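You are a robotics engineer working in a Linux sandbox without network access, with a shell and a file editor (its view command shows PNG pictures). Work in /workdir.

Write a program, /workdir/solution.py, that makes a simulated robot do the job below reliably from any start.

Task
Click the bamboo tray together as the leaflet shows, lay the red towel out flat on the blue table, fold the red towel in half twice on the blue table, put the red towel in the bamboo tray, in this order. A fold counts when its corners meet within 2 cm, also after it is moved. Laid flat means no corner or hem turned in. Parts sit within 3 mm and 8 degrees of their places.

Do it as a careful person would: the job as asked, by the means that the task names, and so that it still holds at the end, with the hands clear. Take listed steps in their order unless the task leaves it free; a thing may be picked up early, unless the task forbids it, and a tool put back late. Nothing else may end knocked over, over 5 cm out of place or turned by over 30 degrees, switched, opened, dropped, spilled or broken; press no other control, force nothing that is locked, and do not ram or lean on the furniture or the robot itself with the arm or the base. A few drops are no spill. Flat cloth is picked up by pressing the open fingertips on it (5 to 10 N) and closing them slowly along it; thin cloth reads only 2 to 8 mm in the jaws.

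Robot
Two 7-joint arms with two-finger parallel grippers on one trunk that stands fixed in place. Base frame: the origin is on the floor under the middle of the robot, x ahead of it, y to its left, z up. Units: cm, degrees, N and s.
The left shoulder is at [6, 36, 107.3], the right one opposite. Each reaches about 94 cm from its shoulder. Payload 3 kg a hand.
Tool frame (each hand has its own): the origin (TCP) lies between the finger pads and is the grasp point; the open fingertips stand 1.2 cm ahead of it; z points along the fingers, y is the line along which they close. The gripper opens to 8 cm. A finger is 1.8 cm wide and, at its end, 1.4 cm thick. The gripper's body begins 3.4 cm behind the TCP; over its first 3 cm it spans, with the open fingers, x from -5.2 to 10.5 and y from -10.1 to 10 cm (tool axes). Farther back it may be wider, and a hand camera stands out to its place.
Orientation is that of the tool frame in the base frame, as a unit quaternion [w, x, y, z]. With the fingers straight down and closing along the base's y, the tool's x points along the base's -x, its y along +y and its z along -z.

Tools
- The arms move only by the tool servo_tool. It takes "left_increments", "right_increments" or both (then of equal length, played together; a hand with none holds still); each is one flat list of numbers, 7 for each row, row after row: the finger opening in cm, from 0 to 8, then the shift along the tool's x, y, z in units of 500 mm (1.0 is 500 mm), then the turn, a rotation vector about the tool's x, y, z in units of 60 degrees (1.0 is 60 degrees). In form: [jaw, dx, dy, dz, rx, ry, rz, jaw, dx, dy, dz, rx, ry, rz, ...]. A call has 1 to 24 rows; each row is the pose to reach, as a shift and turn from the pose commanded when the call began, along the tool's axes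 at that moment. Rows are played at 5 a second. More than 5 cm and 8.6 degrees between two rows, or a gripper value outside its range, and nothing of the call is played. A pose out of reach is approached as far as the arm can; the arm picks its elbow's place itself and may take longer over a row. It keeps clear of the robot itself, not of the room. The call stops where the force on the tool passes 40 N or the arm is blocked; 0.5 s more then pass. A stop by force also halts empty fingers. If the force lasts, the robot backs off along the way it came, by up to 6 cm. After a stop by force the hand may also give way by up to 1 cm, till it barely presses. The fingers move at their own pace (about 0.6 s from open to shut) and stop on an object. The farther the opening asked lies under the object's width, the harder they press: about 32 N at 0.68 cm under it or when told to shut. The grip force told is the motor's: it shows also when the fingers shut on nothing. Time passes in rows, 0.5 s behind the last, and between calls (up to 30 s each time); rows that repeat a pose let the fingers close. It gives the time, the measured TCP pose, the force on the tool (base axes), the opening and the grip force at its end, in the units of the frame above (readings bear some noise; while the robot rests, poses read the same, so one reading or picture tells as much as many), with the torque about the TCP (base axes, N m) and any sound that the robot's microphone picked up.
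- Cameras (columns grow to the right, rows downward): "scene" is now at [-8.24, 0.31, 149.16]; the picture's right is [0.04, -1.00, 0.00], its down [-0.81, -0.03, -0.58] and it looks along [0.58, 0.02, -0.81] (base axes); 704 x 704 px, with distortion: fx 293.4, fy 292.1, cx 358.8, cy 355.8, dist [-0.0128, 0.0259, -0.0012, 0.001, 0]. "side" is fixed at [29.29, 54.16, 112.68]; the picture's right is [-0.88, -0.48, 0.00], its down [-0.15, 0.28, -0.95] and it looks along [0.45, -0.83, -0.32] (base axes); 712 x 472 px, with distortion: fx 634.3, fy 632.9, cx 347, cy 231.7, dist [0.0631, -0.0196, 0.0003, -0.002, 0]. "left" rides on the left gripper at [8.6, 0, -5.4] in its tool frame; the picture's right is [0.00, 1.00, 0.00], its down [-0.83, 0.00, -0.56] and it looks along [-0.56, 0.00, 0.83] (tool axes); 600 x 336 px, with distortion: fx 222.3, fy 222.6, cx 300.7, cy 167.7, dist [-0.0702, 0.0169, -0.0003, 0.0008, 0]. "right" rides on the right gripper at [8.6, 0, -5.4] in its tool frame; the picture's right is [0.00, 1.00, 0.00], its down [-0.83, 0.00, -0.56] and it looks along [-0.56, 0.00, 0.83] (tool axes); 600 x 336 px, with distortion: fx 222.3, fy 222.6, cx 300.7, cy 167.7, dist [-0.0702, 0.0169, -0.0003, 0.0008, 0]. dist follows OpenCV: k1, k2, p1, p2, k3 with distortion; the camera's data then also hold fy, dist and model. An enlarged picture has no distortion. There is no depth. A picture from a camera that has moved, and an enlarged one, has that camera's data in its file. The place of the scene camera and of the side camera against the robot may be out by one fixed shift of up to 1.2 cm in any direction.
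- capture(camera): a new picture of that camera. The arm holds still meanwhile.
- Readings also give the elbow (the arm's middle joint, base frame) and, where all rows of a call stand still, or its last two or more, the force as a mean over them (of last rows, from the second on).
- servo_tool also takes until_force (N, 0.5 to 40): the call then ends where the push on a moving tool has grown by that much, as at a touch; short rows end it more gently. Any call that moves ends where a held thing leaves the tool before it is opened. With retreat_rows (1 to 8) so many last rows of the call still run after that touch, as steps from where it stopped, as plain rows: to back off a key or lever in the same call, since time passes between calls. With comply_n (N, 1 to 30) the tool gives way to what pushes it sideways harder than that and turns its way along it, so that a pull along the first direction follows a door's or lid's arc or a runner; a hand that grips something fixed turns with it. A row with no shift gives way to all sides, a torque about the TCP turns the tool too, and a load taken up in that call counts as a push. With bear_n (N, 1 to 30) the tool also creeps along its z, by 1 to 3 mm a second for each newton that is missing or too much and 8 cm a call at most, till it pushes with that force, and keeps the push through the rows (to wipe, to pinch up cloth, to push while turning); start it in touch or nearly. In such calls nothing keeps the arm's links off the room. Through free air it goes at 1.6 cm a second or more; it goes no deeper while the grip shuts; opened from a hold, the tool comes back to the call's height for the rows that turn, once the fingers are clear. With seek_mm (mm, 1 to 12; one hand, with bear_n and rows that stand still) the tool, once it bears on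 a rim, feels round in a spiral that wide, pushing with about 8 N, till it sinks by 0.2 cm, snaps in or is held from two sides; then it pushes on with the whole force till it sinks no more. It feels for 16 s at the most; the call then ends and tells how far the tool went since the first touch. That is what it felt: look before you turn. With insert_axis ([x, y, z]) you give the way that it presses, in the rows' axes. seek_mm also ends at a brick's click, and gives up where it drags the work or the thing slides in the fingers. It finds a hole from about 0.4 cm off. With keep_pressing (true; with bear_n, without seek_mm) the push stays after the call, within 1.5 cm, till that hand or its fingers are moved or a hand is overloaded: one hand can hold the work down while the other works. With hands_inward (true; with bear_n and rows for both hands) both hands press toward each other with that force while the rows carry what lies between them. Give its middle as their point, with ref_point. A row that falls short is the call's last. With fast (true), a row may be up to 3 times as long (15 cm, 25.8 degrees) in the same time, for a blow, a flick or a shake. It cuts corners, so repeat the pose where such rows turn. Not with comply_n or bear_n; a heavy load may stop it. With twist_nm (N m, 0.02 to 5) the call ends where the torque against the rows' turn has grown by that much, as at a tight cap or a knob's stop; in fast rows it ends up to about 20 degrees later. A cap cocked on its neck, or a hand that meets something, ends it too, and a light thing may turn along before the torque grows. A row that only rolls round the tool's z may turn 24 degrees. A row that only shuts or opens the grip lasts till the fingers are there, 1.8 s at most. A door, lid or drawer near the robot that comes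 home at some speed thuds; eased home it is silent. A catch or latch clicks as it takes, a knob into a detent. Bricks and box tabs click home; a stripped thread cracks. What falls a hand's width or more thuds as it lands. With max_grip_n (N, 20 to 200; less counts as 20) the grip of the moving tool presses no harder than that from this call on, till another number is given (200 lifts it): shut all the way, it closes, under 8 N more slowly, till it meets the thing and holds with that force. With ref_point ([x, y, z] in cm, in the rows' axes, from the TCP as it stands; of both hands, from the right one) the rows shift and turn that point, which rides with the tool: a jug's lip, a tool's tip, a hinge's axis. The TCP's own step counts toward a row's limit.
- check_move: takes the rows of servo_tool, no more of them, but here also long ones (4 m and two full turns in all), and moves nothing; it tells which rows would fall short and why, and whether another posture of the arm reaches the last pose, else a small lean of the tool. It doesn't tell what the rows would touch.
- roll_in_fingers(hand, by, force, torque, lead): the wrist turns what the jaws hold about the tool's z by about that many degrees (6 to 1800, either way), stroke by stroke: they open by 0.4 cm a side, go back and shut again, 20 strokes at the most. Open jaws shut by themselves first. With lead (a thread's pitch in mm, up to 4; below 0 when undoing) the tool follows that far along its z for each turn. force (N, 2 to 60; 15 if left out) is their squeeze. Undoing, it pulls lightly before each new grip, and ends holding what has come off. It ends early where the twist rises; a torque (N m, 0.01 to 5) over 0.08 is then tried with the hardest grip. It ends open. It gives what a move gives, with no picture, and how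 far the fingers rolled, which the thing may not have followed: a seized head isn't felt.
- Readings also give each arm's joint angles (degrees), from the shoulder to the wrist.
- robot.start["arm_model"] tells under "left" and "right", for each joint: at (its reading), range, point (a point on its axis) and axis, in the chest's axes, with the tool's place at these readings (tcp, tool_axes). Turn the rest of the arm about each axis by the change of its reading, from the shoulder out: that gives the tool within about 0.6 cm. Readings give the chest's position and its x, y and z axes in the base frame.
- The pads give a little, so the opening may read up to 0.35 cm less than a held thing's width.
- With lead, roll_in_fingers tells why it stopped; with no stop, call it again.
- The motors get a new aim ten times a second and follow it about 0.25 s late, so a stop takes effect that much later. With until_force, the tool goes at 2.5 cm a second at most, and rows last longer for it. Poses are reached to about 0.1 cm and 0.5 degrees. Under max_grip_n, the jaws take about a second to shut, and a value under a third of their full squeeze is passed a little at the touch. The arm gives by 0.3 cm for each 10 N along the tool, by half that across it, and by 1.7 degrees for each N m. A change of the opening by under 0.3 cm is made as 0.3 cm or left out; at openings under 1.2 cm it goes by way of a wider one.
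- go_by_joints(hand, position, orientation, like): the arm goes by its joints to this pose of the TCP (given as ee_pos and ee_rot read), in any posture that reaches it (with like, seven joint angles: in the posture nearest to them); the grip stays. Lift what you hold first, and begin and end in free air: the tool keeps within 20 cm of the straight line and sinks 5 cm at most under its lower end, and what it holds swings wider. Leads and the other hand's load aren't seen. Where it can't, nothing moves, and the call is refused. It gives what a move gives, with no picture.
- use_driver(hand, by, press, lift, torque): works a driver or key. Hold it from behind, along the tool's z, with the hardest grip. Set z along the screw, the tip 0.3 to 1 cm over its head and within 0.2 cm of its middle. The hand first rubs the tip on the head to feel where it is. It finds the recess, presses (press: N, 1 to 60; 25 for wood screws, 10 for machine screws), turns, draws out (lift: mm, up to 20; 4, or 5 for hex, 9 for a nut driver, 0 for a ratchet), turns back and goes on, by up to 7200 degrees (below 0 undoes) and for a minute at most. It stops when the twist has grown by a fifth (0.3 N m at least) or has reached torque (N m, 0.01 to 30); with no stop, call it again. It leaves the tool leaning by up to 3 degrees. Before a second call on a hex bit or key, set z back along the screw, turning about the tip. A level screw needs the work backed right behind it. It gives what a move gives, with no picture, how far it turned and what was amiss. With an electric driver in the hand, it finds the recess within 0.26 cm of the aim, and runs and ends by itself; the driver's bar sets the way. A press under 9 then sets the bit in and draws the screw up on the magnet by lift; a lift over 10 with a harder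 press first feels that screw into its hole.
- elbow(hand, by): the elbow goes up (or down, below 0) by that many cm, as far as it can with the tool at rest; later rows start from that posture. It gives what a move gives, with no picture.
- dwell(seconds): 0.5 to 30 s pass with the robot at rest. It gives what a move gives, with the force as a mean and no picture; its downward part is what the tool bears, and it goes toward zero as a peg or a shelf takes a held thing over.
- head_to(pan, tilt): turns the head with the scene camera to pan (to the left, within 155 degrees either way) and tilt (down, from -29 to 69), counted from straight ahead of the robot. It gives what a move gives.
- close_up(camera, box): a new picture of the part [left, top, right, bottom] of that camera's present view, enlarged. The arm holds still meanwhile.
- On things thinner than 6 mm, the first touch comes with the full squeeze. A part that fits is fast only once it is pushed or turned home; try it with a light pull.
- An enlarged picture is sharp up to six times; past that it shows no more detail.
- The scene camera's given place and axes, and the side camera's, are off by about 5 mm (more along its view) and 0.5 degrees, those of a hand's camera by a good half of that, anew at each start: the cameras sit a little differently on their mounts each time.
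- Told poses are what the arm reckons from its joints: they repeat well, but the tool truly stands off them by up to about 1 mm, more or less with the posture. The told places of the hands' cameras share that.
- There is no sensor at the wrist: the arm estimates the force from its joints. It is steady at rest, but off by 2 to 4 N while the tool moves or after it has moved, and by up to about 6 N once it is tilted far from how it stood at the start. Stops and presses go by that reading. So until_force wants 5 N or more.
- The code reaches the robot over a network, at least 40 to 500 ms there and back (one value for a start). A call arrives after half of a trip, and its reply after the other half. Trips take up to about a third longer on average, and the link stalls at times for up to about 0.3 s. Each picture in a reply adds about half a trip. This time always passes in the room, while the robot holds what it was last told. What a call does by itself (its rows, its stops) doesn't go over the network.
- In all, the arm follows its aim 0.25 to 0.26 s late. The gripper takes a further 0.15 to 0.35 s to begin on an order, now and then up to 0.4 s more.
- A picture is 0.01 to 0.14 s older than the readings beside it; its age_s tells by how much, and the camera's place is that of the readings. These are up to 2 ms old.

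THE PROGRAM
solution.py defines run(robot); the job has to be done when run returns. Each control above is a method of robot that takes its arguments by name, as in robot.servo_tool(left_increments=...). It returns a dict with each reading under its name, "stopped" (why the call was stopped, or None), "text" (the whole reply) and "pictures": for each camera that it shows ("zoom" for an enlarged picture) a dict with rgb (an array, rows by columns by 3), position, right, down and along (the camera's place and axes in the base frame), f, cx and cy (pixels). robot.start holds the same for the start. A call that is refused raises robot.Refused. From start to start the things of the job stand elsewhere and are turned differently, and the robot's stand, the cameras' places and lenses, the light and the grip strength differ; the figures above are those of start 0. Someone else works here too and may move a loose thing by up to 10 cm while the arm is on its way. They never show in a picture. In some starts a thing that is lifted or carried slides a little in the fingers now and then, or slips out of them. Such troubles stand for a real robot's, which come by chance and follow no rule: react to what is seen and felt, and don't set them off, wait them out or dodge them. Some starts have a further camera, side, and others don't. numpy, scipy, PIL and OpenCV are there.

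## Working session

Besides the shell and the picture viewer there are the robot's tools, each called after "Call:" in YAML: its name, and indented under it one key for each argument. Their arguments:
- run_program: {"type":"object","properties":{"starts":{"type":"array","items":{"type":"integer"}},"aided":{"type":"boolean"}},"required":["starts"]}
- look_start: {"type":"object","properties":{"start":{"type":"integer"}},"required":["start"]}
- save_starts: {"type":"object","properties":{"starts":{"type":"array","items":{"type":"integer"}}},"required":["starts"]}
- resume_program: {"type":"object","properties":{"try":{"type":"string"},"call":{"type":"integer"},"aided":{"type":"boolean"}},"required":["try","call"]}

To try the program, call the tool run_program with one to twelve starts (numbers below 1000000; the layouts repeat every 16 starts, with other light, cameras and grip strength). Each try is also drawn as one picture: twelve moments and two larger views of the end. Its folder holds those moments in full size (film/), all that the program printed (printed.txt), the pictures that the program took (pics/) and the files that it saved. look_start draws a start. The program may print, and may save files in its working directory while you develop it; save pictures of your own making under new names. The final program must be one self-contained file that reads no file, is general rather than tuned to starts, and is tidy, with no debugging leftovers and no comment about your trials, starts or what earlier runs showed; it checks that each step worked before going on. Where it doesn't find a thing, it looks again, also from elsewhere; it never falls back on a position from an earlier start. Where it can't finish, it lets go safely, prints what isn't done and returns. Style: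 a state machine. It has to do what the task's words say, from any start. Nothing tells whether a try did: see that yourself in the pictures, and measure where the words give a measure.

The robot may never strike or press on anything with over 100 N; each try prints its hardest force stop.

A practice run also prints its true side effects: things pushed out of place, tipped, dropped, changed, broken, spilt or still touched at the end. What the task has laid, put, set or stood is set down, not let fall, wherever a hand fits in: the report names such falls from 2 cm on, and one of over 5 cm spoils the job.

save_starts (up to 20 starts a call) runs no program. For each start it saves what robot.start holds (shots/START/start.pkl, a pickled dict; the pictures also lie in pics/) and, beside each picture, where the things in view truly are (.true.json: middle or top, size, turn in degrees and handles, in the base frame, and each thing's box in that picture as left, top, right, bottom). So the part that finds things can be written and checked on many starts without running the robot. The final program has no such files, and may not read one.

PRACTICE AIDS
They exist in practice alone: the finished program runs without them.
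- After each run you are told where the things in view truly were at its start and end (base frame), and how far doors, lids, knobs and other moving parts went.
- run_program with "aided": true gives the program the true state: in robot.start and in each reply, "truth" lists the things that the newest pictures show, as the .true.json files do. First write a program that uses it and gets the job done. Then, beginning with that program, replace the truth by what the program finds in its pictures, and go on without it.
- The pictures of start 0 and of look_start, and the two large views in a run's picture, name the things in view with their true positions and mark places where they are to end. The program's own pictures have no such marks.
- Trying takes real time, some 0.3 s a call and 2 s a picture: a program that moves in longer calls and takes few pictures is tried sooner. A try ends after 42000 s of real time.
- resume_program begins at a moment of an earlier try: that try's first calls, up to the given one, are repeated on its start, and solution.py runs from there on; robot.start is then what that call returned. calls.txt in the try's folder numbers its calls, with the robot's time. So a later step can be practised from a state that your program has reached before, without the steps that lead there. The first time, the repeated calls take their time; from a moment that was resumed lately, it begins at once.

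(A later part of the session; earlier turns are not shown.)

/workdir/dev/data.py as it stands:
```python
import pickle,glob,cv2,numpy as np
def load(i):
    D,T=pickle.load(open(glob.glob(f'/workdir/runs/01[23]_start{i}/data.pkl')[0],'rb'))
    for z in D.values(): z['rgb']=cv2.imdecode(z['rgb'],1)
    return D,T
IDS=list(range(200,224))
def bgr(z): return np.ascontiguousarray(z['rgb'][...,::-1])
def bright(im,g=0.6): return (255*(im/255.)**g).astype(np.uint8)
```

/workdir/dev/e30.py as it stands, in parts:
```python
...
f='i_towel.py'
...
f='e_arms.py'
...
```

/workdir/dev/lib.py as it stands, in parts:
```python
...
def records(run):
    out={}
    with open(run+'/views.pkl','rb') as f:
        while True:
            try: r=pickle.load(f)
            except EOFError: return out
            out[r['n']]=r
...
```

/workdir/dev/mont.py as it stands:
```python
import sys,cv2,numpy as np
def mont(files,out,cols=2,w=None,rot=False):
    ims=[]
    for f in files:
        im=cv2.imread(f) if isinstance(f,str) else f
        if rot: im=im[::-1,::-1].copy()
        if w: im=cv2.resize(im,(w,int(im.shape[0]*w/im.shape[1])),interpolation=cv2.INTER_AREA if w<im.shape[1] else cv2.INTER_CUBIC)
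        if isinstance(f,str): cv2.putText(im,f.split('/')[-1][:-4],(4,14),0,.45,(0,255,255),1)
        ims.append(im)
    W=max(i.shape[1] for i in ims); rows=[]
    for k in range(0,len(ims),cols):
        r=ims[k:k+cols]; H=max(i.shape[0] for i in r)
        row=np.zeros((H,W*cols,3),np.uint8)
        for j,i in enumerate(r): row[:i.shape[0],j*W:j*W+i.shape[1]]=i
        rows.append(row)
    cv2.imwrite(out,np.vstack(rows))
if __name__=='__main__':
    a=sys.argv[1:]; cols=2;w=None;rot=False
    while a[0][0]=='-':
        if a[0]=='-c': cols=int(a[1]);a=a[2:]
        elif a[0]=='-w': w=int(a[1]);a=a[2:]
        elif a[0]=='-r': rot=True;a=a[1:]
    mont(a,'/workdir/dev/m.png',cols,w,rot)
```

```bash
cd /workdir/dev; python3 sumc.py 032 288 290 296 300 302 292 294 297 303 | cut -c1-260; for s in 288 290 296 300 302 289 291 293; do echo == $s; grep -A9 "== fold 4" ../runs/032_start$s/log.txt | head -10 | grep -E "crease|pinch|down|bore|peek" | cut -c1-330; done
```

```text
##### 288 L0 0.90 asm 0
 332.8 slips 0 troubles 0
  <42:1.02 49 35 50 35> 
  FOLD p <45:0.51 24 36 25 34> g0.9 DRAW_TO_EDGE <46:0.50 24 35 25 33> g1.1 FOLD_AGAIN c0.34/0.32 <50:0.27 24 19 24 19> g1.3 DRAW_TO_EDGE <51:0.25 25 17 25 16> g1.3 STOW <55:0.25 25 17 25 16> g1.3 STOW c0.58/0.52 CHECK_STOWED <59:0.26 23 20 24 18> g1.0 FINAL  
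##### 290 L2 0.90 asm 0
 289.4 slips 0 troubles 0
  <34:1.03 49 36 50 35> 
  FOLD p <37:0.52 24 36 25 35> g1.1 DRAW_TO_EDGE <38:0.50 25 34 25 34> g1.1 FOLD_AGAIN c0.32/0.28 <42:0.27 24 19 25 18> g1.3 DRAW_TO_EDGE <43:0.25 25 19 25 16> g1.3 STOW <47:0.25 25 19 25 16> g1.3 STOW c0.5/0.46 CHECK_STOWED <51:0.27 23 20 24 18> g1.0 FINAL  [
##### 292 L4 1.80 asm 0
 310.8 slips 0 troubles 0
  <34:0.23 20 20 17 16> 
  SPREAD O(52,20 w86 s16) p span 30.9 TROUBLE the towel has slipped out of the fingers 
  RECOVER CLEAR_TABLE <39:0.15 11 17 17 16> g7.6 
  SPREAD O(59,-3 w8 s16) p p p TROUBLE the towel does not come up in the fingers 
  RECOVER CLEAR_TABLE <42:0.15 10 17 17 18> g4.6 
  SPREAD O(50,4 w30 s14) p span 26.7 <47:0.51 26 32 30 31> 
  SPREAD O(53,14 w174 s25) p p span 25.3 <51:0.70 34 40 32 35> 
  SPREAD O(71,10 w100 s26) p span 29.8 <55:0.75 38 37 34 34> 
  SPREAD O(71,9 w88 s28) p span 28.7 <59:0.79 34 36 35 39> 
  SPREAD O(54,20 w0 s33) p span 33.8 CAPPED END 4128
##### 294 L6 1.80 asm 0
 314.7 slips 0 troubles 0
  <36:0.24 20 20 17 16> 
  SPREAD O(57,15 w86 s16) p span 31.3 <41:0.70 38 34 29 34> 
  SPREAD O(61,9 w14 s28) p span 30.6 <45:0.98 48 34 47 35> 
  SPREAD O(47,9 w86 s42) p span 36.4 span 42.7 <49:0.97 47 31 46 35> 
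  SPREAD O(68,13 w82 s40) p span 36.2 span 42.8 <53:0.80 47 26 49 28> 
  SPREAD O(67,11 w89 s43) p span 36.4 span 43.7 <57:0.88 49 32 45 31> 
  SPREAD O(70,15 w89 s38) p span 36.4 span 39.4 <61:0.81 47 27 50 28> 
  SPREAD O(64,9 w89 s43) p span 36.3 span 44.5 <65:0.84 49 29 49 28> 
  SPREAD O(67,14 w88 s42) p span 36.4 span 42.9 CAPPED END 3912
##### 296 L8 0.90 asm 0
 290.4 slips 0 troubles 0
  <40:1.03 50 35 49 35> DRAG <41:1.03 50 36 50 35> 
  FOLD p <44:0.51 24 36 25 35> g1.1 DRAW_TO_EDGE <45:0.50 24 35 25 33> g1.2 FOLD_AGAIN c0.31/0.28 <49:0.27 24 19 25 18> g1.2 DRAW_TO_EDGE <50:0.25 23 19 25 17> g1.0 STOW <54:0.25 23 19 25 17> g1.0 STOW c0.5/0.45 CHECK_STOWED <58:0.27 24 19 25 18> g1.2 FINAL  [
##### 297 L9 1.80 asm 0
 309.4 slips 0 troubles 0
  <41:0.24 19 19 14 21> 
  SPREAD O(57,25 w86 s16) p span 30.3 <46:0.73 37 35 32 35> 
  SPREAD O(63,10 w17 s28) p span 29.8 <50:0.84 40 35 41 36> DRAG <51:0.87 41 35 41 36> SMOOTH <52:0.86 40 34 42 36> 
  SPREAD O(62,-1 w177 s28) p span 29.0 <56:0.77 34 37 36 36> 
  SPREAD O(74,17 w90 s30) p span 29.9 <60:0.79 38 37 39 34> 
  SPREAD O(56,24 w0 s28) p p span 27.6 <64:0.91 44 36 41 36> SMOOTH <65:0.95 45 36 41 36> SMOOTH <66:0.95 45 37 41 37> 
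  SPREAD O(62,1 w2 s30) p p p TROUBLE the towel does not come up in the fingers 
  RECOVER CLEAR_TABLE <68:0.85 41 34 37 36> 
  SPREAD O(57,35 w1 s30) p p span 29.8 CAPPED END 3959
##### 300 L12 1.80 asm 0
 282.0 slips 0 troubles 0
  <40:1.03 50 35 50 35> 
  FOLD p <43:0.52 24 36 25 34> g1.2 DRAW_TO_EDGE <44:0.50 24 35 25 34> g1.3 FOLD_AGAIN c0.33/0.33 <48:0.26 24 17 25 18> g1.0 DRAW_TO_EDGE <49:0.25 24 17 25 16> g1.2 STOW <53:0.25 24 17 25 16> g1.2 STOW c0.48/0.48 CHECK_STOWED <57:0.25 24 18 25 18> g1.2 FINAL  
##### 302 L14 0.90 asm 0
 345.6 slips 2 troubles 2
  <48:1.01 49 34 50 35> DRAG <49:1.03 49 36 49 35> 
  FOLD p <52:0.51 24 36 24 35> g0.9 DRAW_TO_EDGE <53:0.50 25 35 24 34> g1.1 FOLD_AGAIN c0.3/0.31 <57:0.27 24 20 25 19> g1.3 DRAW_TO_EDGE <58:0.25 25 17 25 17> g1.4 STOW <62:0.25 25 17 25 17> g1.4 STOW c0.56/0.52 CHECK_STOWED <66:0.26 24 18 25 18> g1.1 FINAL  [
##### 303 L15 1.80 asm 0
 351.6 slips 0 troubles 0
  <36:0.24 20 21 17 16> 
  SPREAD O(57,5 w86 s16) p span 29.2 <41:0.72 39 35 28 34> 
  SPREAD O(62,10 w17 s28) p p span 28.2 <45:0.88 46 36 41 35> SMOOTH <46:0.91 47 35 43 35> SMOOTH <47:0.92 48 35 43 34> SMOOTH <48:0.94 48 35 44 34> SMOOTH <49:0.94 48 35 43 35> SMOOTH <50:0.95 47 35 43 35> SMOOTH <51:0.95 47 36 43 34> SMOOTH 
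  SPREAD O(61,37 w9 s27) p span 28.0 <55:0.93 44 35 46 34> DRAG <56:0.95 46 35 46 34> DRAG <57:0.95 46 35 47 34> SMOOTH <58:0.95 45 35 49 33> SMOOTH <59:0.94 45 35 47 34> 
  SPREAD O(61,-3 w7 s29) p span 29.2 <63:0.86 42 35 42 36> SMOOTH CAPPED END 3479
== 288
 336.5   crease Hold([69.27 22.88 74.95] way -3 span 31.1 (180, 180) lean [-19.   1. -19.   1.]) bow 0.60
 347.5     down [(np.float64(0.18), np.float64(2.8)), (np.float64(0.15), np.float64(4.6))] 
 355.6     bore [(array([84.82, 22.1 , 74.46]), np.float64(4.5), 0.32), (array([53.69, 23.61, 74.45]), np.float64(6.7), 0.3)]
 357.9   pinch [('left', array([84.75, 22.16, 75.02]), 0.28, [4, 63, 7]), ('right', array([53.76, 23.56, 75.1 ]), 0.28, [51, 59, 4])]
 357.9    peek 43 [array([84.75, 22.16, 75.02]), array([53.76, 23.56, 75.1 ])] [49.3, 1.1, 74.1, 84.8, -1.2, 74.1, 88.0, 44.2, 74.1, 52.5, 46.7, 74.1] 76.40 0.94
 368.0    peek 44 [array([81.44, -0.4 , 74.94]), array([50.25, -0.43, 75.02])] [47.0, 22.2, 74.1, 82.5, 22.6, 74.1, 83.3, 22.4, 74.2, 47.8, 22.6, 74.2] 76.40 0.52 GAPS [35.5, 36.3, 0.8, 0.9, 34.7, 35.5]
== 290
 292.9   crease Hold([64.35 24.23 74.95] way 1 span 31.5 (180, 180) lean [-19.  -0. -19.  -0.]) bow 0.62
 302.7     down [(np.float64(0.21), np.float64(3.2)), (np.float64(0.16), np.float64(2.8))] 
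 310.7     bore [(array([80.14, 24.54, 74.52]), np.float64(3.8), 0.28), (array([48.67, 23.97, 74.47]), np.float64(4.6), 0.3)]
 312.2   pinch [('left', array([80.06, 24.51, 75.07]), 0.28, [11, 54, -2]), ('right', array([48.57, 23.87, 74.97]), 0.28, [40, 57, 20])]
 312.2    peek 35 [array([80.06, 24.51, 75.07]), array([48.57, 23.87, 74.97])] [45.8, 1.5, 74.1, 81.3, 1.6, 74.1, 81.5, 47.0, 74.1, 45.9, 47.0, 74.1] 76.40 0.94
 321.7    peek 36 [array([76.87, -4.12, 74.93]), array([45.12, -3.91, 74.78])] [42.1, 18.8, 74.1, 77.6, 19.0, 74.1, 78.4, 18.7, 74.2, 43.0, 19.2, 74.2] 76.30 0.51 GAPS [35.5, 36.3, 0.9, 1.0, 34.6, 35.4]
== 296
 308.6   crease Hold([58.54 18.23 74.95] way 9 span 31.5 (180, 180) lean [-19.  -3. -19.  -3.]) bow 0.47
 318.8     down [(np.float64(0.19), np.float64(5.9)), (np.float64(0.2), np.float64(6.2))] 
 326.8     bore [(array([74.17, 20.66, 74.47]), np.float64(8.9), 0.28), (array([42.93, 15.91, 74.51]), np.float64(8.1), 0.22)]
 328.2   pinch [('left', array([74.1 , 20.72, 74.9 ]), 0.28, [18, 48, -6]), ('right', array([42.93, 15.79, 75.02]), 0.22, [26, 47, 31])]
 328.2    peek 42 [array([74.1 , 20.72, 74.9 ]), array([42.93, 15.79, 75.02])] [43.2, -6.8, 74.1, 78.4, -2.1, 74.1, 72.5, 43.2, 74.1, 37.2, 38.2, 74.1] 76.30 0.94
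 336.8    peek 43 [array([71.84, -7.82, 75.  ]), array([39.84, -7.58, 74.86])] [37.0, 14.9, 74.1, 72.5, 15.3, 74.1, 73.4, 15.0, 74.2, 38.0, 15.4, 74.2] 76.40 0.51 GAPS [35.5, 36.4, 1.0, 1.1, 34.5, 35.4]
== 300
 286.1   crease Hold([66.7  35.4  74.95] way 20 span 31.5 (180, 180) lean [-18.  -6. -18.  -6.]) bow 0.53
 295.7     down [(np.float64(0.18), np.float64(1.7)), (np.float64(0.21), np.float64(5.0))] 
 303.8     bore [(array([81.59, 40.67, 74.5 ]), np.float64(4.6), 0.26), (array([51.86, 30.23, 74.54]), np.float64(7.3), 0.3)]
 305.1   pinch [('left', array([81.55, 40.65, 75.05]), 0.22, [2, 55, -6]), ('right', array([51.87, 30.08, 75.09]), 0.22, [42, 69, 25])]
 305.1    peek 41 [array([81.55, 40.65, 75.05]), array([51.87, 30.08, 75.09])] [56.0, 7.3, 74.1, 89.7, 18.8, 74.1, 75.4, 62.4, 74.1, 41.7, 50.9, 74.1] 76.30 0.95
 313.9    peek 42 [array([77.15, -3.92, 75.01]), array([45.24, -3.77, 74.91])] [41.8, 18.9, 74.1, 77.3, 19.2, 74.1, 78.4, 18.8, 74.2, 42.9, 19.2, 74.2] 76.30 0.52 GAPS [35.5, 36.6, 1.2, 1.1, 34.4, 35.5]
== 302
 373.0   crease Hold([65.99 21.53 74.95] way -0 span 31.3 (180, 180) lean [-19.   0. -19.   0.]) bow 0.62
 382.3     down [(np.float64(0.12), np.float64(4.1)), (np.float64(0.23), np.float64(2.7))] 
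 389.9     bore [(array([81.71, 21.45, 74.43]), np.float64(9.0), 0.27), (array([50.37, 21.61, 74.53]), np.float64(6.5), 0.29)]
 391.3   pinch [('left', array([81.63, 21.5 , 74.93]), 0.27, [13, 57, -2]), ('right', array([50.35, 21.46, 75.02]), 0.29, [32, 57, 27])]
 391.3    peek 50 [array([81.63, 21.5 , 74.93]), array([50.35, 21.46, 75.02])] [47.3, -0.7, 74.1, 82.8, -1.5, 74.1, 84.0, 43.9, 74.1, 48.4, 44.6, 74.1] 76.30 0.94
 400.7    peek 51 [array([81.66, -0.38, 74.93]), array([50.12, -0.37, 74.99])] [47.3, 22.3, 74.1, 82.9, 22.6, 74.1, 83.7, 22.3, 74.2, 48.2, 22.6, 74.2] 76.40 0.52 GAPS [35.6, 36.4, 0.9, 1.0, 34.7, 35.5]
== 289
 251.3   crease Hold([54.19 18.08 74.95] way -8 span 31.5 (180, 180) lean [-19.   3. -19.   3.]) bow 0.48
 260.1     down [(np.float64(0.13), np.float64(2.9)), (np.float64(0.15), np.float64(3.2))] 
 268.2     bore [(array([69.76, 15.78, 74.47]), np.float64(8.4), 0.35), (array([38.59, 20.42, 74.46]), np.float64(7.1), 0.23)]
 269.6   pinch [('left', array([69.69, 15.91, 74.92]), 0.16, [18, 44, -1]), ('right', array([38.68, 20.26, 75.02]), 0.23, [47, 46, 16])]
 274.0     down [(np.float64(0.13), np.float64(4.1))] 
 277.8     bore [(array([68.08, 16.2 , 74.47]), np.float64(8.9), 0.23)]
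 279.2   pinch [('left', array([68.06, 16.16, 74.97]), 0.23, [20, 42, -3])]
 279.2    peek 35 [array([68.06, 16.16, 74.97]), array([38.69, 20.26, 75.02])] [32.1, -1.6, 74.1, 67.3, -7.0, 74.1, 76.6, 33.3, 74.1, 42.8, 42.4, 74.1] 78.20 0.90
== 291
 394.3   crease Hold([61.24 17.4  74.95] way 0 span 30.8 (180, 180) lean [-19.   0. -19.   0.]) bow 0.45
 406.7     down [(np.float64(0.13), np.float64(2.8)), (np.float64(0.22), np.float64(6.1))] 
 415.1     bore [(array([76.67, 17.51, 74.44]), np.float64(6.1), 0.29), (array([45.92, 17.48, 74.55]), np.float64(7.4), 0.26)]
 416.9   pinch [('left', array([76.62, 17.52, 75.01]), 0.27, [17, 51, -3]), ('right', array([45.88, 17.28, 75.03]), 0.24, [25, 52, 34])]
 416.9    peek 44 [array([76.62, 17.52, 75.01]), array([45.88, 17.28, 75.03])] [42.5, -5.0, 74.1, 78.0, -5.9, 74.1, 78.5, 39.4, 74.1, 43.2, 40.3, 74.1] 76.40 0.93
 428.1    peek 45 [array([76.28, -4.04, 74.76]), array([45.1 , -4.27, 74.96])] [40.1, 15.0, 74.1, 75.4, 18.7, 74.1, 77.1, 18.6, 74.1, 41.9, 17.6, 74.1] 76.20 0.53 GAPS [35.5, 37.2, 1.7, 3.2, 33.5, 35.2]
== 293
 308.1   crease Hold([56.41 13.97 74.95] way 2 span 31.3 (180, 180) lean [-19.  -0. -19.  -0.]) bow 0.56
 319.3     down [(np.float64(0.16), np.float64(4.3)), (np.float64(0.13), np.float64(3.2))] 
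 327.4     bore [(array([72.05, 14.44, 74.49]), np.float64(5.7), 0.23), (array([40.85, 13.53, 74.45]), np.float64(9.0), 0.25)]
 328.9   pinch [('left', array([72.01, 14.47, 74.92]), 0.23, [22, 47, -5]), ('right', array([40.83, 13.4 , 74.93]), 0.25, [-83, -48, 144])]
 328.9    peek 42 [array([72.01, 14.47, 74.92]), array([40.83, 13.4 , 74.93])] [37.8, -8.9, 74.1, 73.4, -8.8, 74.1, 72.3, 37.3, 74.1, 36.9, 34.5, 74.1] 76.50 0.92
 338.3    peek 43 [array([71.84, -7.59, 74.97]), array([40.34, -7.45, 74.79])] [35.4, 12.0, 74.1, 70.8, 15.4, 74.1, 73.7, 15.3, 74.1, 38.1, 15.0, 74.1] 76.40 0.53 GAPS [35.6, 38.4, 2.9, 4.0, 32.7, 35.6]
```

```bash
cd /workdir/dev; cat show.py | head -30; python3 show.py 032_start291:43,44,45,46 032_start293:41,42,43,44 032_start289:34,35,36,37
```

```text
"""show.py start|runfolder n1 n2 ... [-w width] [-c cols]"""
from lib import *
a=sys.argv[1:]; w=500;c=3
if '-w' in a: k=a.index('-w'); w=int(a[k+1]); del a[k:k+2]
if '-c' in a: k=a.index('-c'); c=int(a[k+1]); del a[k:k+2]
ims=[]
for x in a:
    if ':' in x:
        s,x=x.split(':'); R=records('/workdir/runs/'+s if '_' in s else lastrun(s)); tag=s
    for n in x.split(','):
        r=R[int(n)]; im=bright(cv2.imdecode(r['pic']['rgb'],1)[...,::-1],.7).copy(); cv2.putText(im,f'{tag}:{n} t={r["t"]:.0f}',(4,18),0,.6,(0,255,255),2); ims.append(im)
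mont(ims,'/workdir/dev/m.png',c,w)
```

View /workdir/dev/m.png

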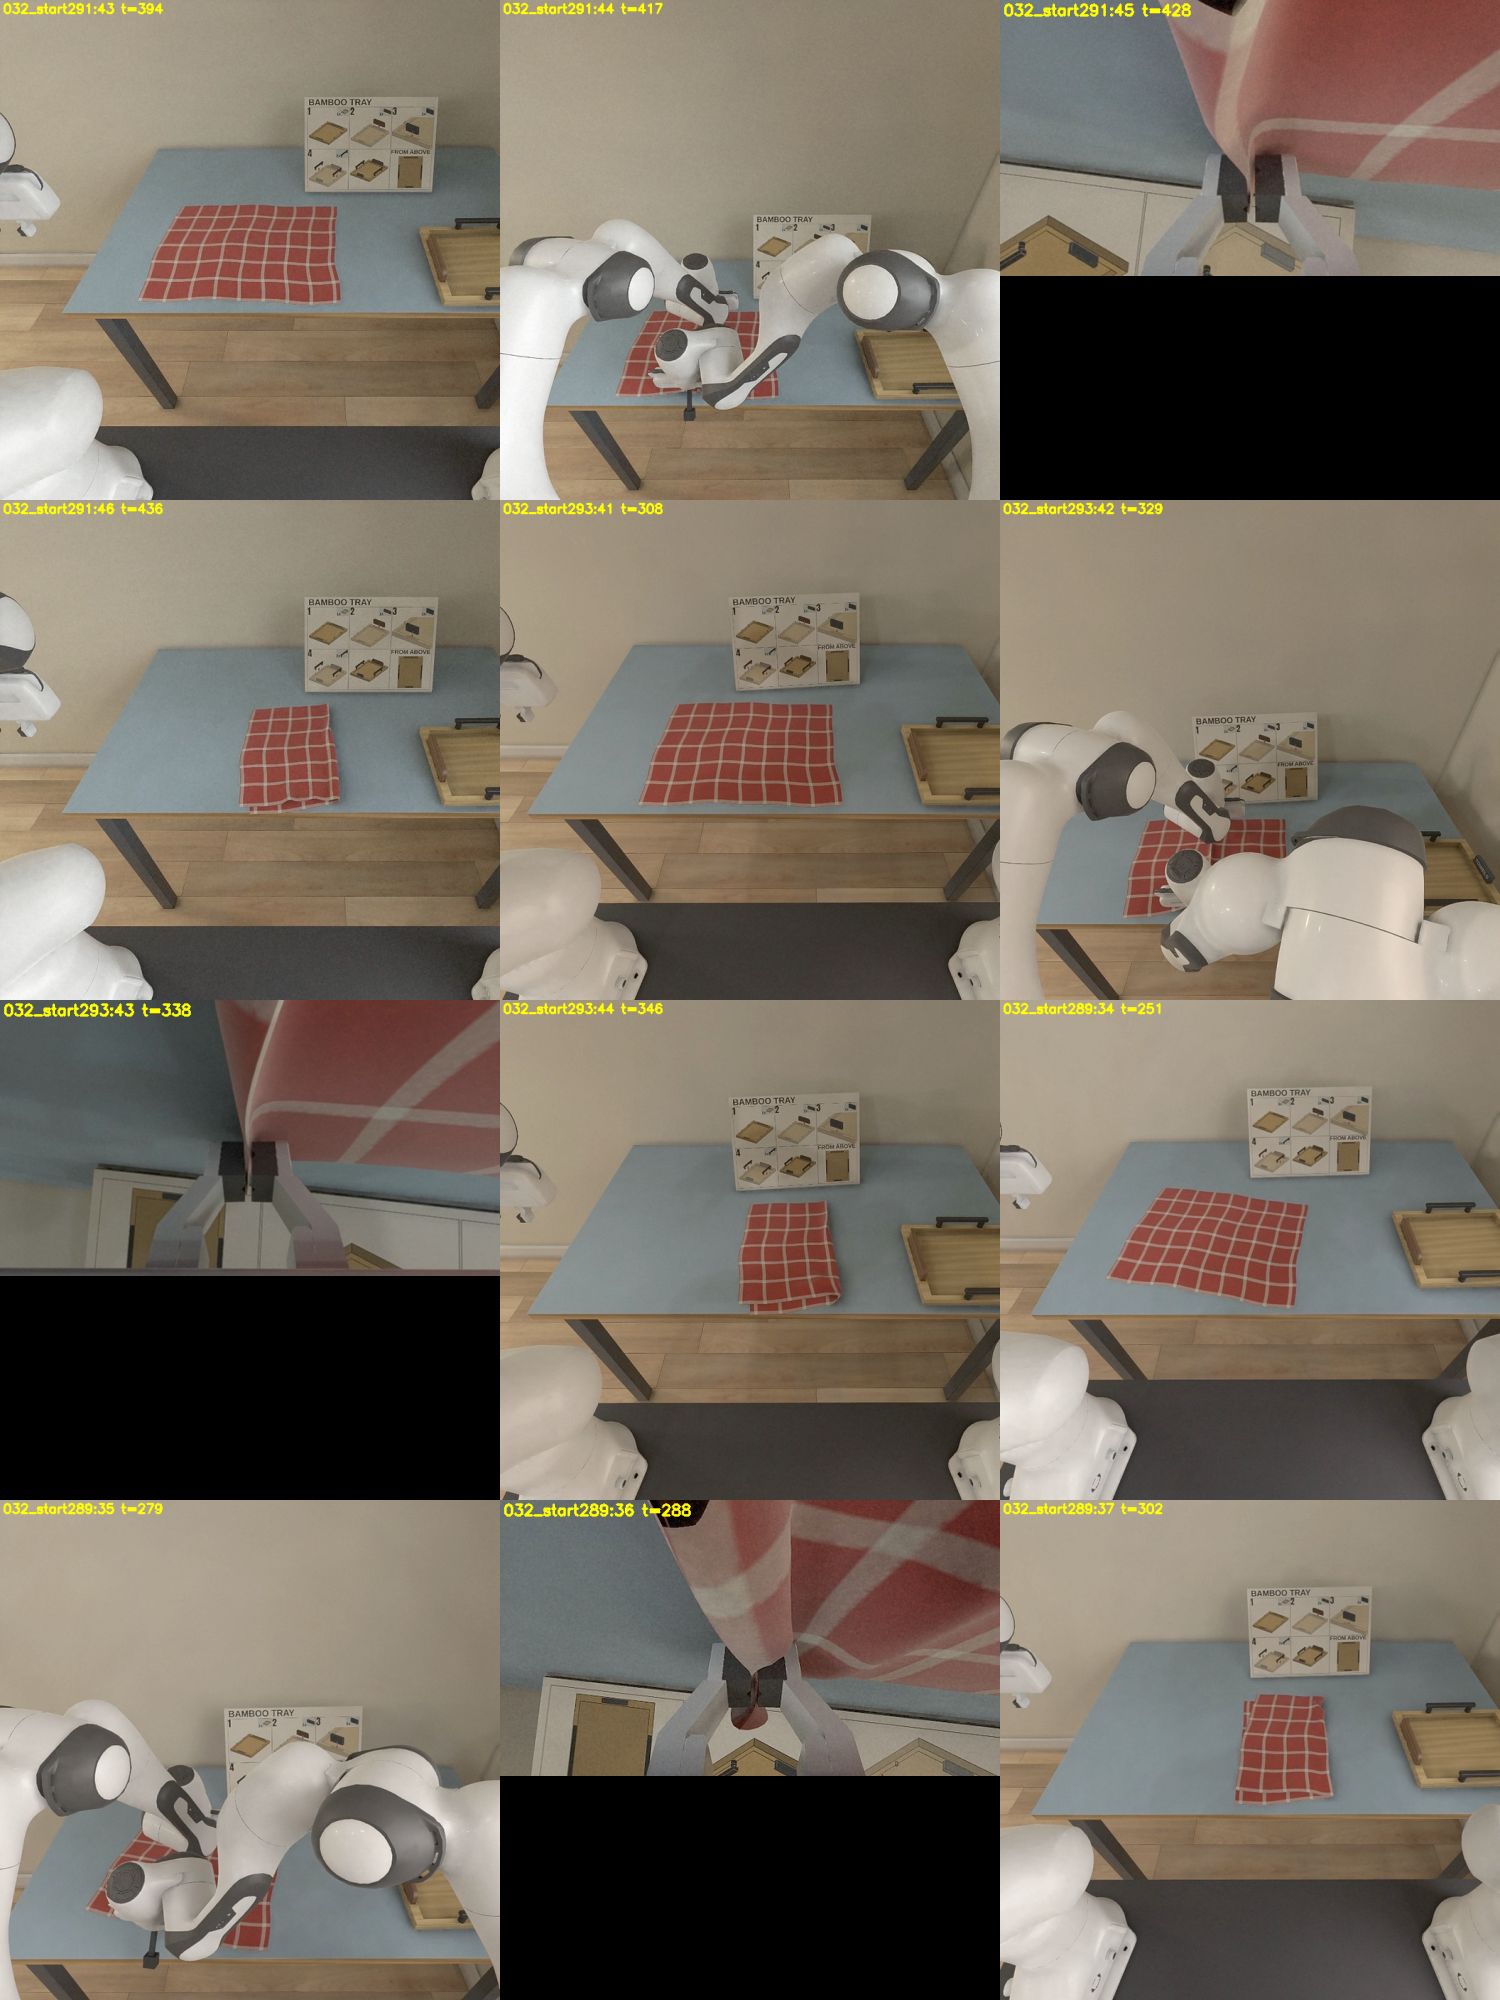

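```bash
cd /workdir/runs; for s in 291 293; do echo == $s; sed -n '/CLOTH begins/,/== fold_again/p' 032_start$s/log.txt | cut -c1-300 | head -32; done; grep -h "force on\|force stop\|passed\| N" 032_start*/log.txt | cut -c1-330 | head -12
```

```text
== 291
 366.9 CLOTH begins
 370.8   towel 42 1.00 [48.99 34.93 48.27 34.76] [4.12 2.25 2.94 3.44] 1.10
 370.8    seen [41.11 52.5  53.11  5.   87.11 13.   75.11 59.75] true [53.1, 4.6, 74.1, 87.2, 12.5, 74.1, 75.5, 60.0, 74.1, 41.1, 53.0, 74.1] 74.40 1.00
 370.8 == drag 4
 370.8    option 1.49 Hold([69.6  11.14 75.01] way 13 span 29.9 (180, 180) lean [-19.  -5. -19.  -5.])
 380.8     down [(np.float64(0.18), np.float64(2.7)), (np.float64(0.23), np.float64(3.9))] 
 386.3     bore [(array([75.88, -5.1 , 74.45]), np.float64(7.1), 1.33), (array([45.46, -4.42, 74.51]), np.float64(3.7), 1.29)]
 394.3      ! joints [] [] [('left', [34.81, 49.75, 108.17], [-7, -45, -16, 155, -12, 69, -14]), ('right', [34.97, -50.0, 107.99], [-26, -42, 0, 156, 0, 67, -26])]
 394.3   towel 43 1.01 [49.01 35.51 48.75 34.76] [2.94 1.62 2.44 2.31] 0.83
 394.3    seen [43.61 42.5  42.86 -6.5  78.36 -7.25 78.36 41.5 ] true [42.9, -6.9, 74.1, 78.2, -7.8, 74.1, 78.7, 41.5, 74.1, 43.7, 43.0, 74.1] 74.30 1.00
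 394.3   slack [-0.12 -0.11  0.4  -0.38 -0.36 -0.14] 0 1
 394.3 == fold 4
 394.3   crease Hold([61.24 17.4  74.95] way 0 span 30.8 (180, 180) lean [-19.   0. -19.   0.]) bow 0.45
 398.0      ! joints [] [] [('left', [68.03, 35.93, 99.98], [0, 16, 0, 108, 0, 56, 0]), ('right', [35.0, -50.01, 107.99], [-26, -42, 0, 156, 0, 67, -26])]
 406.7     down [(np.float64(0.13), np.float64(2.8)), (np.float64(0.22), np.float64(6.1))] 
 415.1     bore [(array([76.67, 17.51, 74.44]), np.float64(6.1), 0.29), (array([45.92, 17.48, 74.55]), np.float64(7.4), 0.26)]
 416.9   pinch [('left', array([76.62, 17.52, 75.01]), 0.27, [17, 51, -3]), ('right', array([45.88, 17.28, 75.03]), 0.24, [25, 52, 34])]
 416.9    peek 44 [array([76.62, 17.52, 75.01]), array([45.88, 17.28, 75.03])] [42.5, -5.0, 74.1, 78.0, -5.9, 74.1, 78.5, 39.4, 74.1, 43.2, 40.3, 74.1] 76.40 0.93
 428.1    peek 45 [array([76.28, -4.04, 74.76]), array([45.1 , -4.27, 74.96])] [40.1, 15.0, 74.1, 75.4, 18.7, 74.1, 77.1, 18.6, 74.1, 41.9, 17.6, 74.1] 76.20 0.53 GAPS [35.5, 37.2, 1.7, 3.2, 33.5, 35.2]
 436.4   towel 46 0.53 [24.55 35.54 23.94 34.01] [8.19 5.88 4.81 4.62] 0.52
 436.4    seen [42.36 17.75 43.86 -6.75 79.36 -5.   76.36 18.75] true [39.9, 14.9, 74.1, 75.3, 18.9, 74.1, 76.9, 18.8, 74.1, 41.8, 17.7, 74.1] 75.80 0.54 GAPS [35.6, 37.2, 1.6, 3.4, 33.5, 35.1]
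 436.4   front edge [40.76 18.11 74.  ] [42.39 -6.86 74.  ] depth [36.45 36.92] front 40.11
 436.4 == draw_to_edge 4
 444.1     down [(np.float64(0.06), np.float64(2.1)), (np.float64(0.15), np.float64(6.0))] 
 447.1     bore [(array([42.92, 15.91, 74.34]), np.float64(7.0), 1.26), (array([42.86, -4.08, 74.42]), np.float64(5.9), 1.26)]
 451.4   towel 47 0.53 [25.25 35.75 24.06 33.51] [10.06  0.5   6.38  2.19] 0.53
 451.4    seen [40.61 18.   40.11 -7.25 75.86 -7.   74.11 17.  ] true [37.8, 15.3, 72.8, 72.9, 17.1, 74.1, 74.6, 16.9, 74.1, 39.4, 18.1, 74.0] 75.70 0.54 GAPS [35.2, 36.9, 1.7, 3.4, 33.5, 35.2]
 451.4   front edge [38.01 18.07 74.  ] [38.64 -7.47 74.  ] depth [36.45 36.92] front 40.11
 451.4 == fold_again 4
== 293
 283.6 CLOTH begins
 286.9   towel 40 1.03 [48.52 35.99 49.66 34.79] [5.88 1.38 1.06 1.69] 0.90
 286.9    seen [34.78 53.75 47.78  7.   82.28 17.25 67.78 64.75] true [47.5, 6.6, 74.1, 80.6, 16.5, 75.9, 67.6, 64.6, 74.1, 33.5, 54.6, 73.8] 75.90 1.00
 286.9 == drag 4
 286.9    option 2.13 Hold([63.42 14.16 75.01] way 17 span 29.1 (180, 180) lean [-10.  -3. -19.  -6.])
 295.6     down [(np.float64(0.22), np.float64(5.0)), (np.float64(0.27), np.float64(5.1))] 
 300.9     bore [(array([69.9 , -7.86, 74.52]), np.float64(7.7), 1.31), (array([40.3 , -8.41, 74.55]), np.float64(4.6), 1.31)]
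 308.1      ! joints [] [] [('left', [35.08, 50.02, 108.08], [-4, -45, -19, 155, -14, 68, -13]), ('right', [34.98, -50.03, 107.98], [-26, -42, 0, 155, 0, 67, -26])]
 308.1   towel 41 1.04 [49.75 35.5  49.75 35.25] [2.31 0.25 2.5  3.25] 1.00
 308.1    seen [ 38.28  39.    38.03 -10.75  73.53 -10.75  73.53  39.  ] true [37.8, -10.8, 74.1, 73.3, -10.8, 74.1, 73.3, 39.2, 74.1, 37.7, 39.2, 74.1] 74.20 1.00
 308.1   slack [-0.6  -0.35 -0.6  -0.85 -0.85 -0.6 ] 0 1
 308.1 == fold 4
 308.1   crease Hold([56.41 13.97 74.95] way 2 span 31.3 (180, 180) lean [-19.  -0. -19.  -0.]) bow 0.56
 311.6      ! joints [] [] [('left', [68.02, 36.02, 99.98], [0, 16, 0, 108, 0, 56, 0]), ('right', [34.98, -50.04, 107.99], [-26, -42, 0, 155, 0, 67, -26])]
 319.3     down [(np.float64(0.16), np.float64(4.3)), (np.float64(0.13), np.float64(3.2))] 
 327.4     bore [(array([72.05, 14.44, 74.49]), np.float64(5.7), 0.23), (array([40.85, 13.53, 74.45]), np.float64(9.0), 0.25)]
 328.9   pinch [('left', array([72.01, 14.47, 74.92]), 0.23, [22, 47, -5]), ('right', array([40.83, 13.4 , 74.93]), 0.25, [-83, -48, 144])]
 328.9    peek 42 [array([72.01, 14.47, 74.92]), array([40.83, 13.4 , 74.93])] [37.8, -8.9, 74.1, 73.4, -8.8, 74.1, 72.3, 37.3, 74.1, 36.9, 34.5, 74.1] 76.50 0.92
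 338.3    peek 43 [array([71.84, -7.59, 74.97]), array([40.34, -7.45, 74.79])] [35.4, 12.0, 74.1, 70.8, 15.4, 74.1, 73.7, 15.3, 74.1, 38.1, 15.0, 74.1] 76.40 0.53 GAPS [35.6, 38.4, 2.9, 4.0, 32.7, 35.6]
 346.4      ! joints [] [] [('left', [35.12, 50.17, 107.85], [-8, -43, -16, 155, -12, 68, -16]), ('right', [34.97, -50.02, 108.0], [-26, -42, 0, 156, 0, 67, -26])]
 346.4   towel 44 0.56 [25.62 34.56 24.58 35.01] [10.5  12.94  4.81  3.  ] 0.64
 346.4    seen [ 38.28  14.5   40.78 -11.    75.28  -9.    73.28  15.5 ] true [35.1, 11.5, 74.1, 70.5, 15.5, 74.1, 73.4, 15.5, 74.1, 37.9, 14.7, 74.1] 76.10 0.56 GAPS [35.6, 38.5, 2.9, 4.3, 32.6, 35.5]
 346.4   front edge [36.34 15.04 74.  ] [ 38.06 -11.    74.  ] depth [37.66 37.  ] front 35.53
 346.4 == draw_to_edge 4
 352.4     down [(np.float64(0.08), np.float64(3.9)), (np.float64(0.18), np.float64(6.6))] 
 355.0     bore [(array([38.4 , 12.93, 74.38]), np.float64(9.3), 1.31), (array([38.33, -8.19, 74.46]), np.float64(6.9), 1.27)]
 358.7   towel 45 0.55 [25.75 35.25 24.51 34.53] [8.56 5.94 3.94 3.12] 0.44
 358.7    seen [ 36.03  15.    35.78 -10.75  71.03 -11.    70.53  13.5 ] true [32.8, 11.9, 72.5, 67.9, 13.6, 74.1, 70.8, 13.4, 74.1, 35.2, 15.0, 74.1] 75.60 0.56 GAPS [35.2, 38.1, 2.9, 4.2, 32.7, 35.6]
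 358.7   front edge [33.37 15.09 74.  ] [ 33.91 -11.    74.  ] depth [37.66 37.  ] front 35.53
 358.7 == fold_again 4
 321.9      ! {} ['stopped in row 7 (left hand): the force on the tool passed its limit at 48 N (the readings are from after the '] [] 
 367.7   hold Hold([37.21 -4.38 74.85] way 90 span 23.2 (0, 180) lean [ 0. 10. -0. -0.]) trailing None
 376.6      ! {} ['stopped in row 3 (right hand): the force on the tool passed its limit at 57 N (the readings are from after the'] [] 
 589.0     down [(np.float64(0.4), np.float64(3.3)), (np.float64(0.31), np.float64(0.6))] stopped in row 1 (left hand): the force on the tool changed by as much as was asked; the commanded pose now lies on the row's line, as far along as the tool got
 642.6     down [(np.float64(0.29), np.float64(2.6)), (np.float64(0.52), np.float64(3.3))] stopped in row 1 (left hand): the force on the tool changed by as much as was asked; the commanded pose now lies on the row's line, as far along as the tool got
 322.4   hold Hold([52.02 20.26 75.01] way 86 span 16.3 (0, 180) lean [  1.  10.  -1. -20.]) trailing None
 389.8   hold Hold([58.72 -3.09 75.01] way 8 span 16.4 (0, 180) lean [  0.   0. -20.  -3.]) trailing None
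 460.8   hold Hold([50.49  4.18 75.01] way 30 span 14.2 (0, 180) lean [ 17.  10. -17. -10.]) trailing None
 522.5      ! {} ['stopped in row 2 (left hand): the force on the tool passed its limit at 67 N (the readings are from after the '] [] 
 409.1   hold Hold([38.58 -0.12 74.85] way 90 span 21.8 (0, 180) lean [  0.  10.  -0. -10.]) trailing None
 537.3      ! {'until_force': 25} ['stopped in row 3 (left hand): the force on the tool passed its limit at 54 N (the readings are from after the '] [] 
 537.3     down [(np.float64(0.25), np.float64(1.5)), (np.float64(0.31), np.float64(1.6))] stopped in row 3 (left hand): the force on the tool passed its limit at 54 N (the readings are from after the stop); the commanded pose is now the measured one
```

```bash
cd /workdir/dev; cat flat.py; cat > crop.py <<'E'
"""crop.py run_start:n,n ... : zoom on the red cloth"""
from lib import *
a=sys.argv[1:]; w=500;c=3
if '-w' in a: k=a.index('-w'); w=int(a[k+1]); del a[k:k+2]
if '-c' in a: k=a.index('-c'); c=int(a[k+1]); del a[k:k+2]
ims=[]
for x in a:
    s,x=x.split(':'); R=records('/workdir/runs/'+s)
    for n in x.split(','):
        r=R[int(n)]; im=bright(cv2.imdecode(r['pic']['rgb'],1)[...,::-1],.7).copy(); f=im.astype(float)+8
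        m=((f[...,0]/f[...,1]>1.6)&(f[...,1]/f[...,2]<1.25)).astype(np.uint8); m=cv2.morphologyEx(cv2.morphologyEx(m,cv2.MORPH_OPEN,np.ones((5,5))),cv2.MORPH_CLOSE,np.ones((15,15)))
        k,lab,st,_=cv2.connectedComponentsWithStats(m); x0,y0,ww,hh=st[1+st[1:,4].argmax(),:4]; h=int(max(ww,hh)*.56)+8; cx,cy=x0+ww//2,y0+hh//2
        im=cv2.resize(cv2.getRectSubPix(im,(2*h,int(1.6*h) if ww>1.25*hh else 2*h),(float(cx),float(cy))),None,fx=w/2/h,fy=w/2/h,interpolation=cv2.INTER_CUBIC)
        cv2.putText(im,f'{s[-3:]}:{n}',(4,18),0,.6,(0,255,255),2); ims.append(im)
mont(ims,'/workdir/dev/m.png',c,w)
E
python3 crop.py 032_start291:44,46 032_start290:37 032_start293:42,44 032_start296:44
```

```text
"""flat.py RUN start:n,n ... : rectified scene views of the towel (x up, y left), hand views as they are"""
from lib import *
a=sys.argv[2:]; w=460;c=4
if '-w' in a: k=a.index('-w'); w=int(a[k+1]); del a[k:k+2]
if '-c' in a: k=a.index('-c'); c=int(a[k+1]); del a[k:k+2]
ims=[]
for x in a:
    s,x=x.split(':'); R=records(f'/workdir/runs/{sys.argv[1]}_start{s}')
    for n in x.split(','):
        r=R[int(n)]; im=bright(cv2.imdecode(r['pic']['rgb'],1)[...,::-1],.7).copy()
        t=[t for t in r['truth'] if t['name']=='red towel']
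        if r['camera']=='scene' and t and t[0]['top_z']<90 and abs(r['pose']['left'][1,3]-50)<2:
            v=view_of(r); C=np.array(t[0]['own_corners']); m=(C.max(0)+C.min(0))/2 if np.ptp(C,axis=0).max()>8 else np.array(t[0]['centre'])
            P=grid(m[0]+np.linspace(23,-23,414),m[1]+np.linspace(31,-31,558),[74.2]).reshape(414,558,3)
            im=cv2.remap(im,v.project(P).astype(np.float32),None,cv2.INTER_CUBIC)
            for k,q in enumerate(C): cv2.putText(im,str(k),(int((m[1]+31-q[1])*9)-4,int((m[0]+23-q[0])*9)+4),0,.45,(0,255,0),1)
        elif r['camera']=='scene': im=im[int(im.shape[0]*.2):int(im.shape[0]*.94)]
        cv2.putText(im,f'{s}:{n}',(4,18),0,.6,(0,255,255),2); ims.append(im)
mont(ims,'/workdir/dev/m.png',c,w)Traceback (most recent call last):
  File "/workdir/dev/crop.py", line 12, in <module>
    k,lab,st,_=cv2.connectedComponentsWithStats(m); x0,y0,ww,hh=st[1+st[1:,4].argmax(),:4]; h=int(max(ww,hh)*.56)+8; cx,cy=x0+ww//2,y0+hh//2
                                                                     ~~~~~~~~~~~~~~~^^
ValueError: attempt to get argmax of an empty sequence
```

View /workdir/dev/m.png

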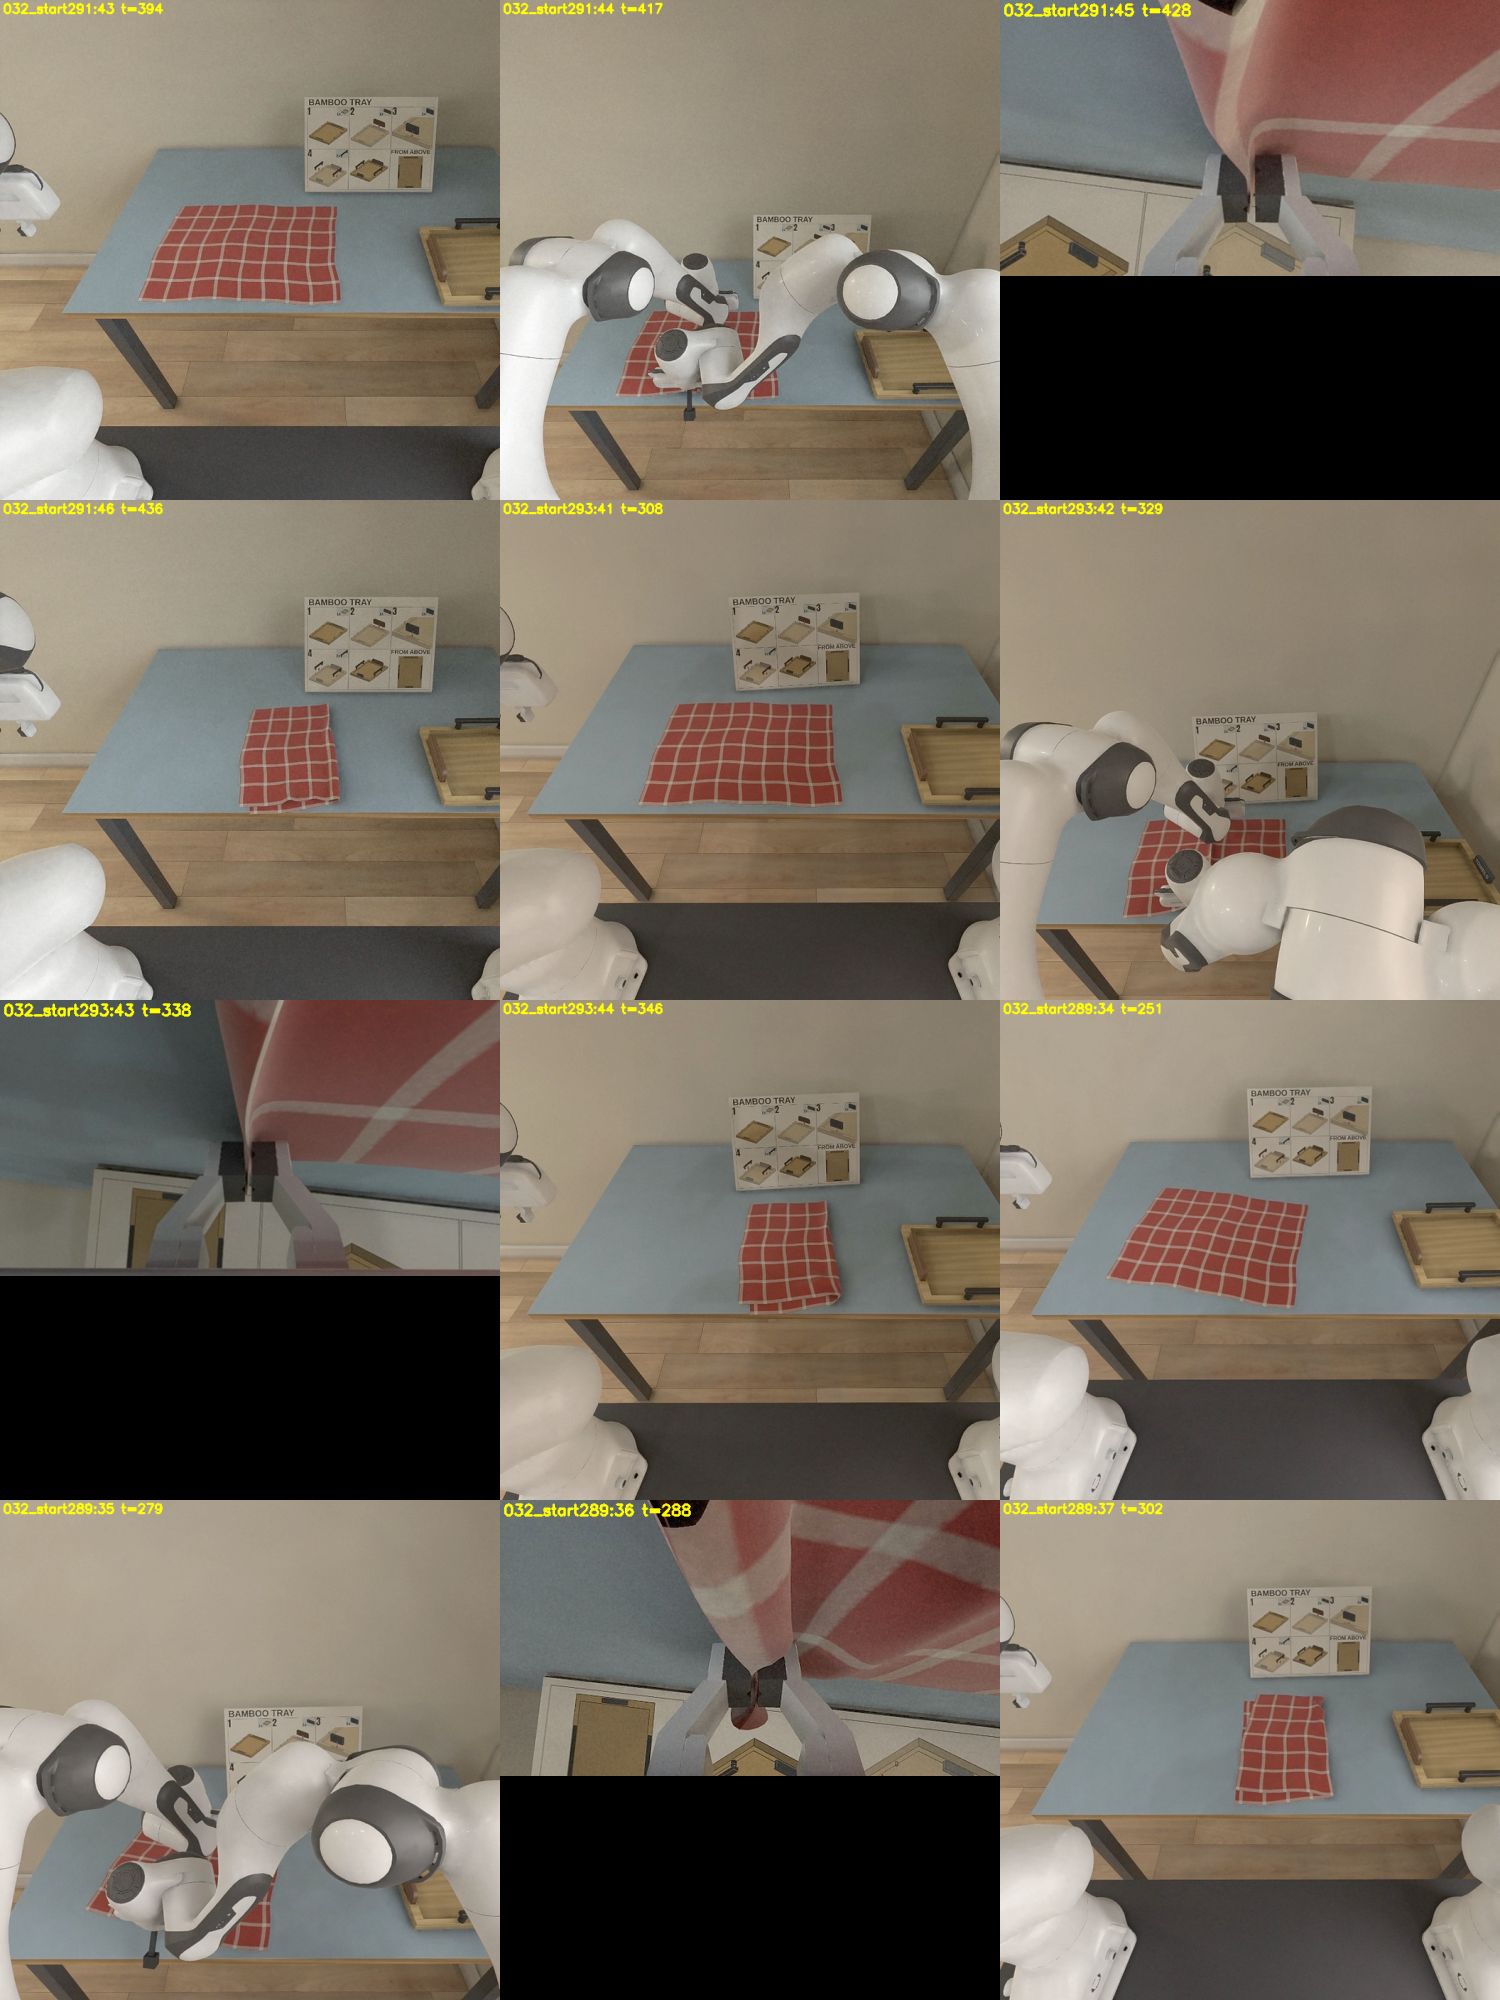

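```bash
cd /workdir/dev; rm crop.py; python3 flat.py 032 291:43,46 290:37 293:41,44 296:44 -w 520 -c 3
```

```text
(no output)
```

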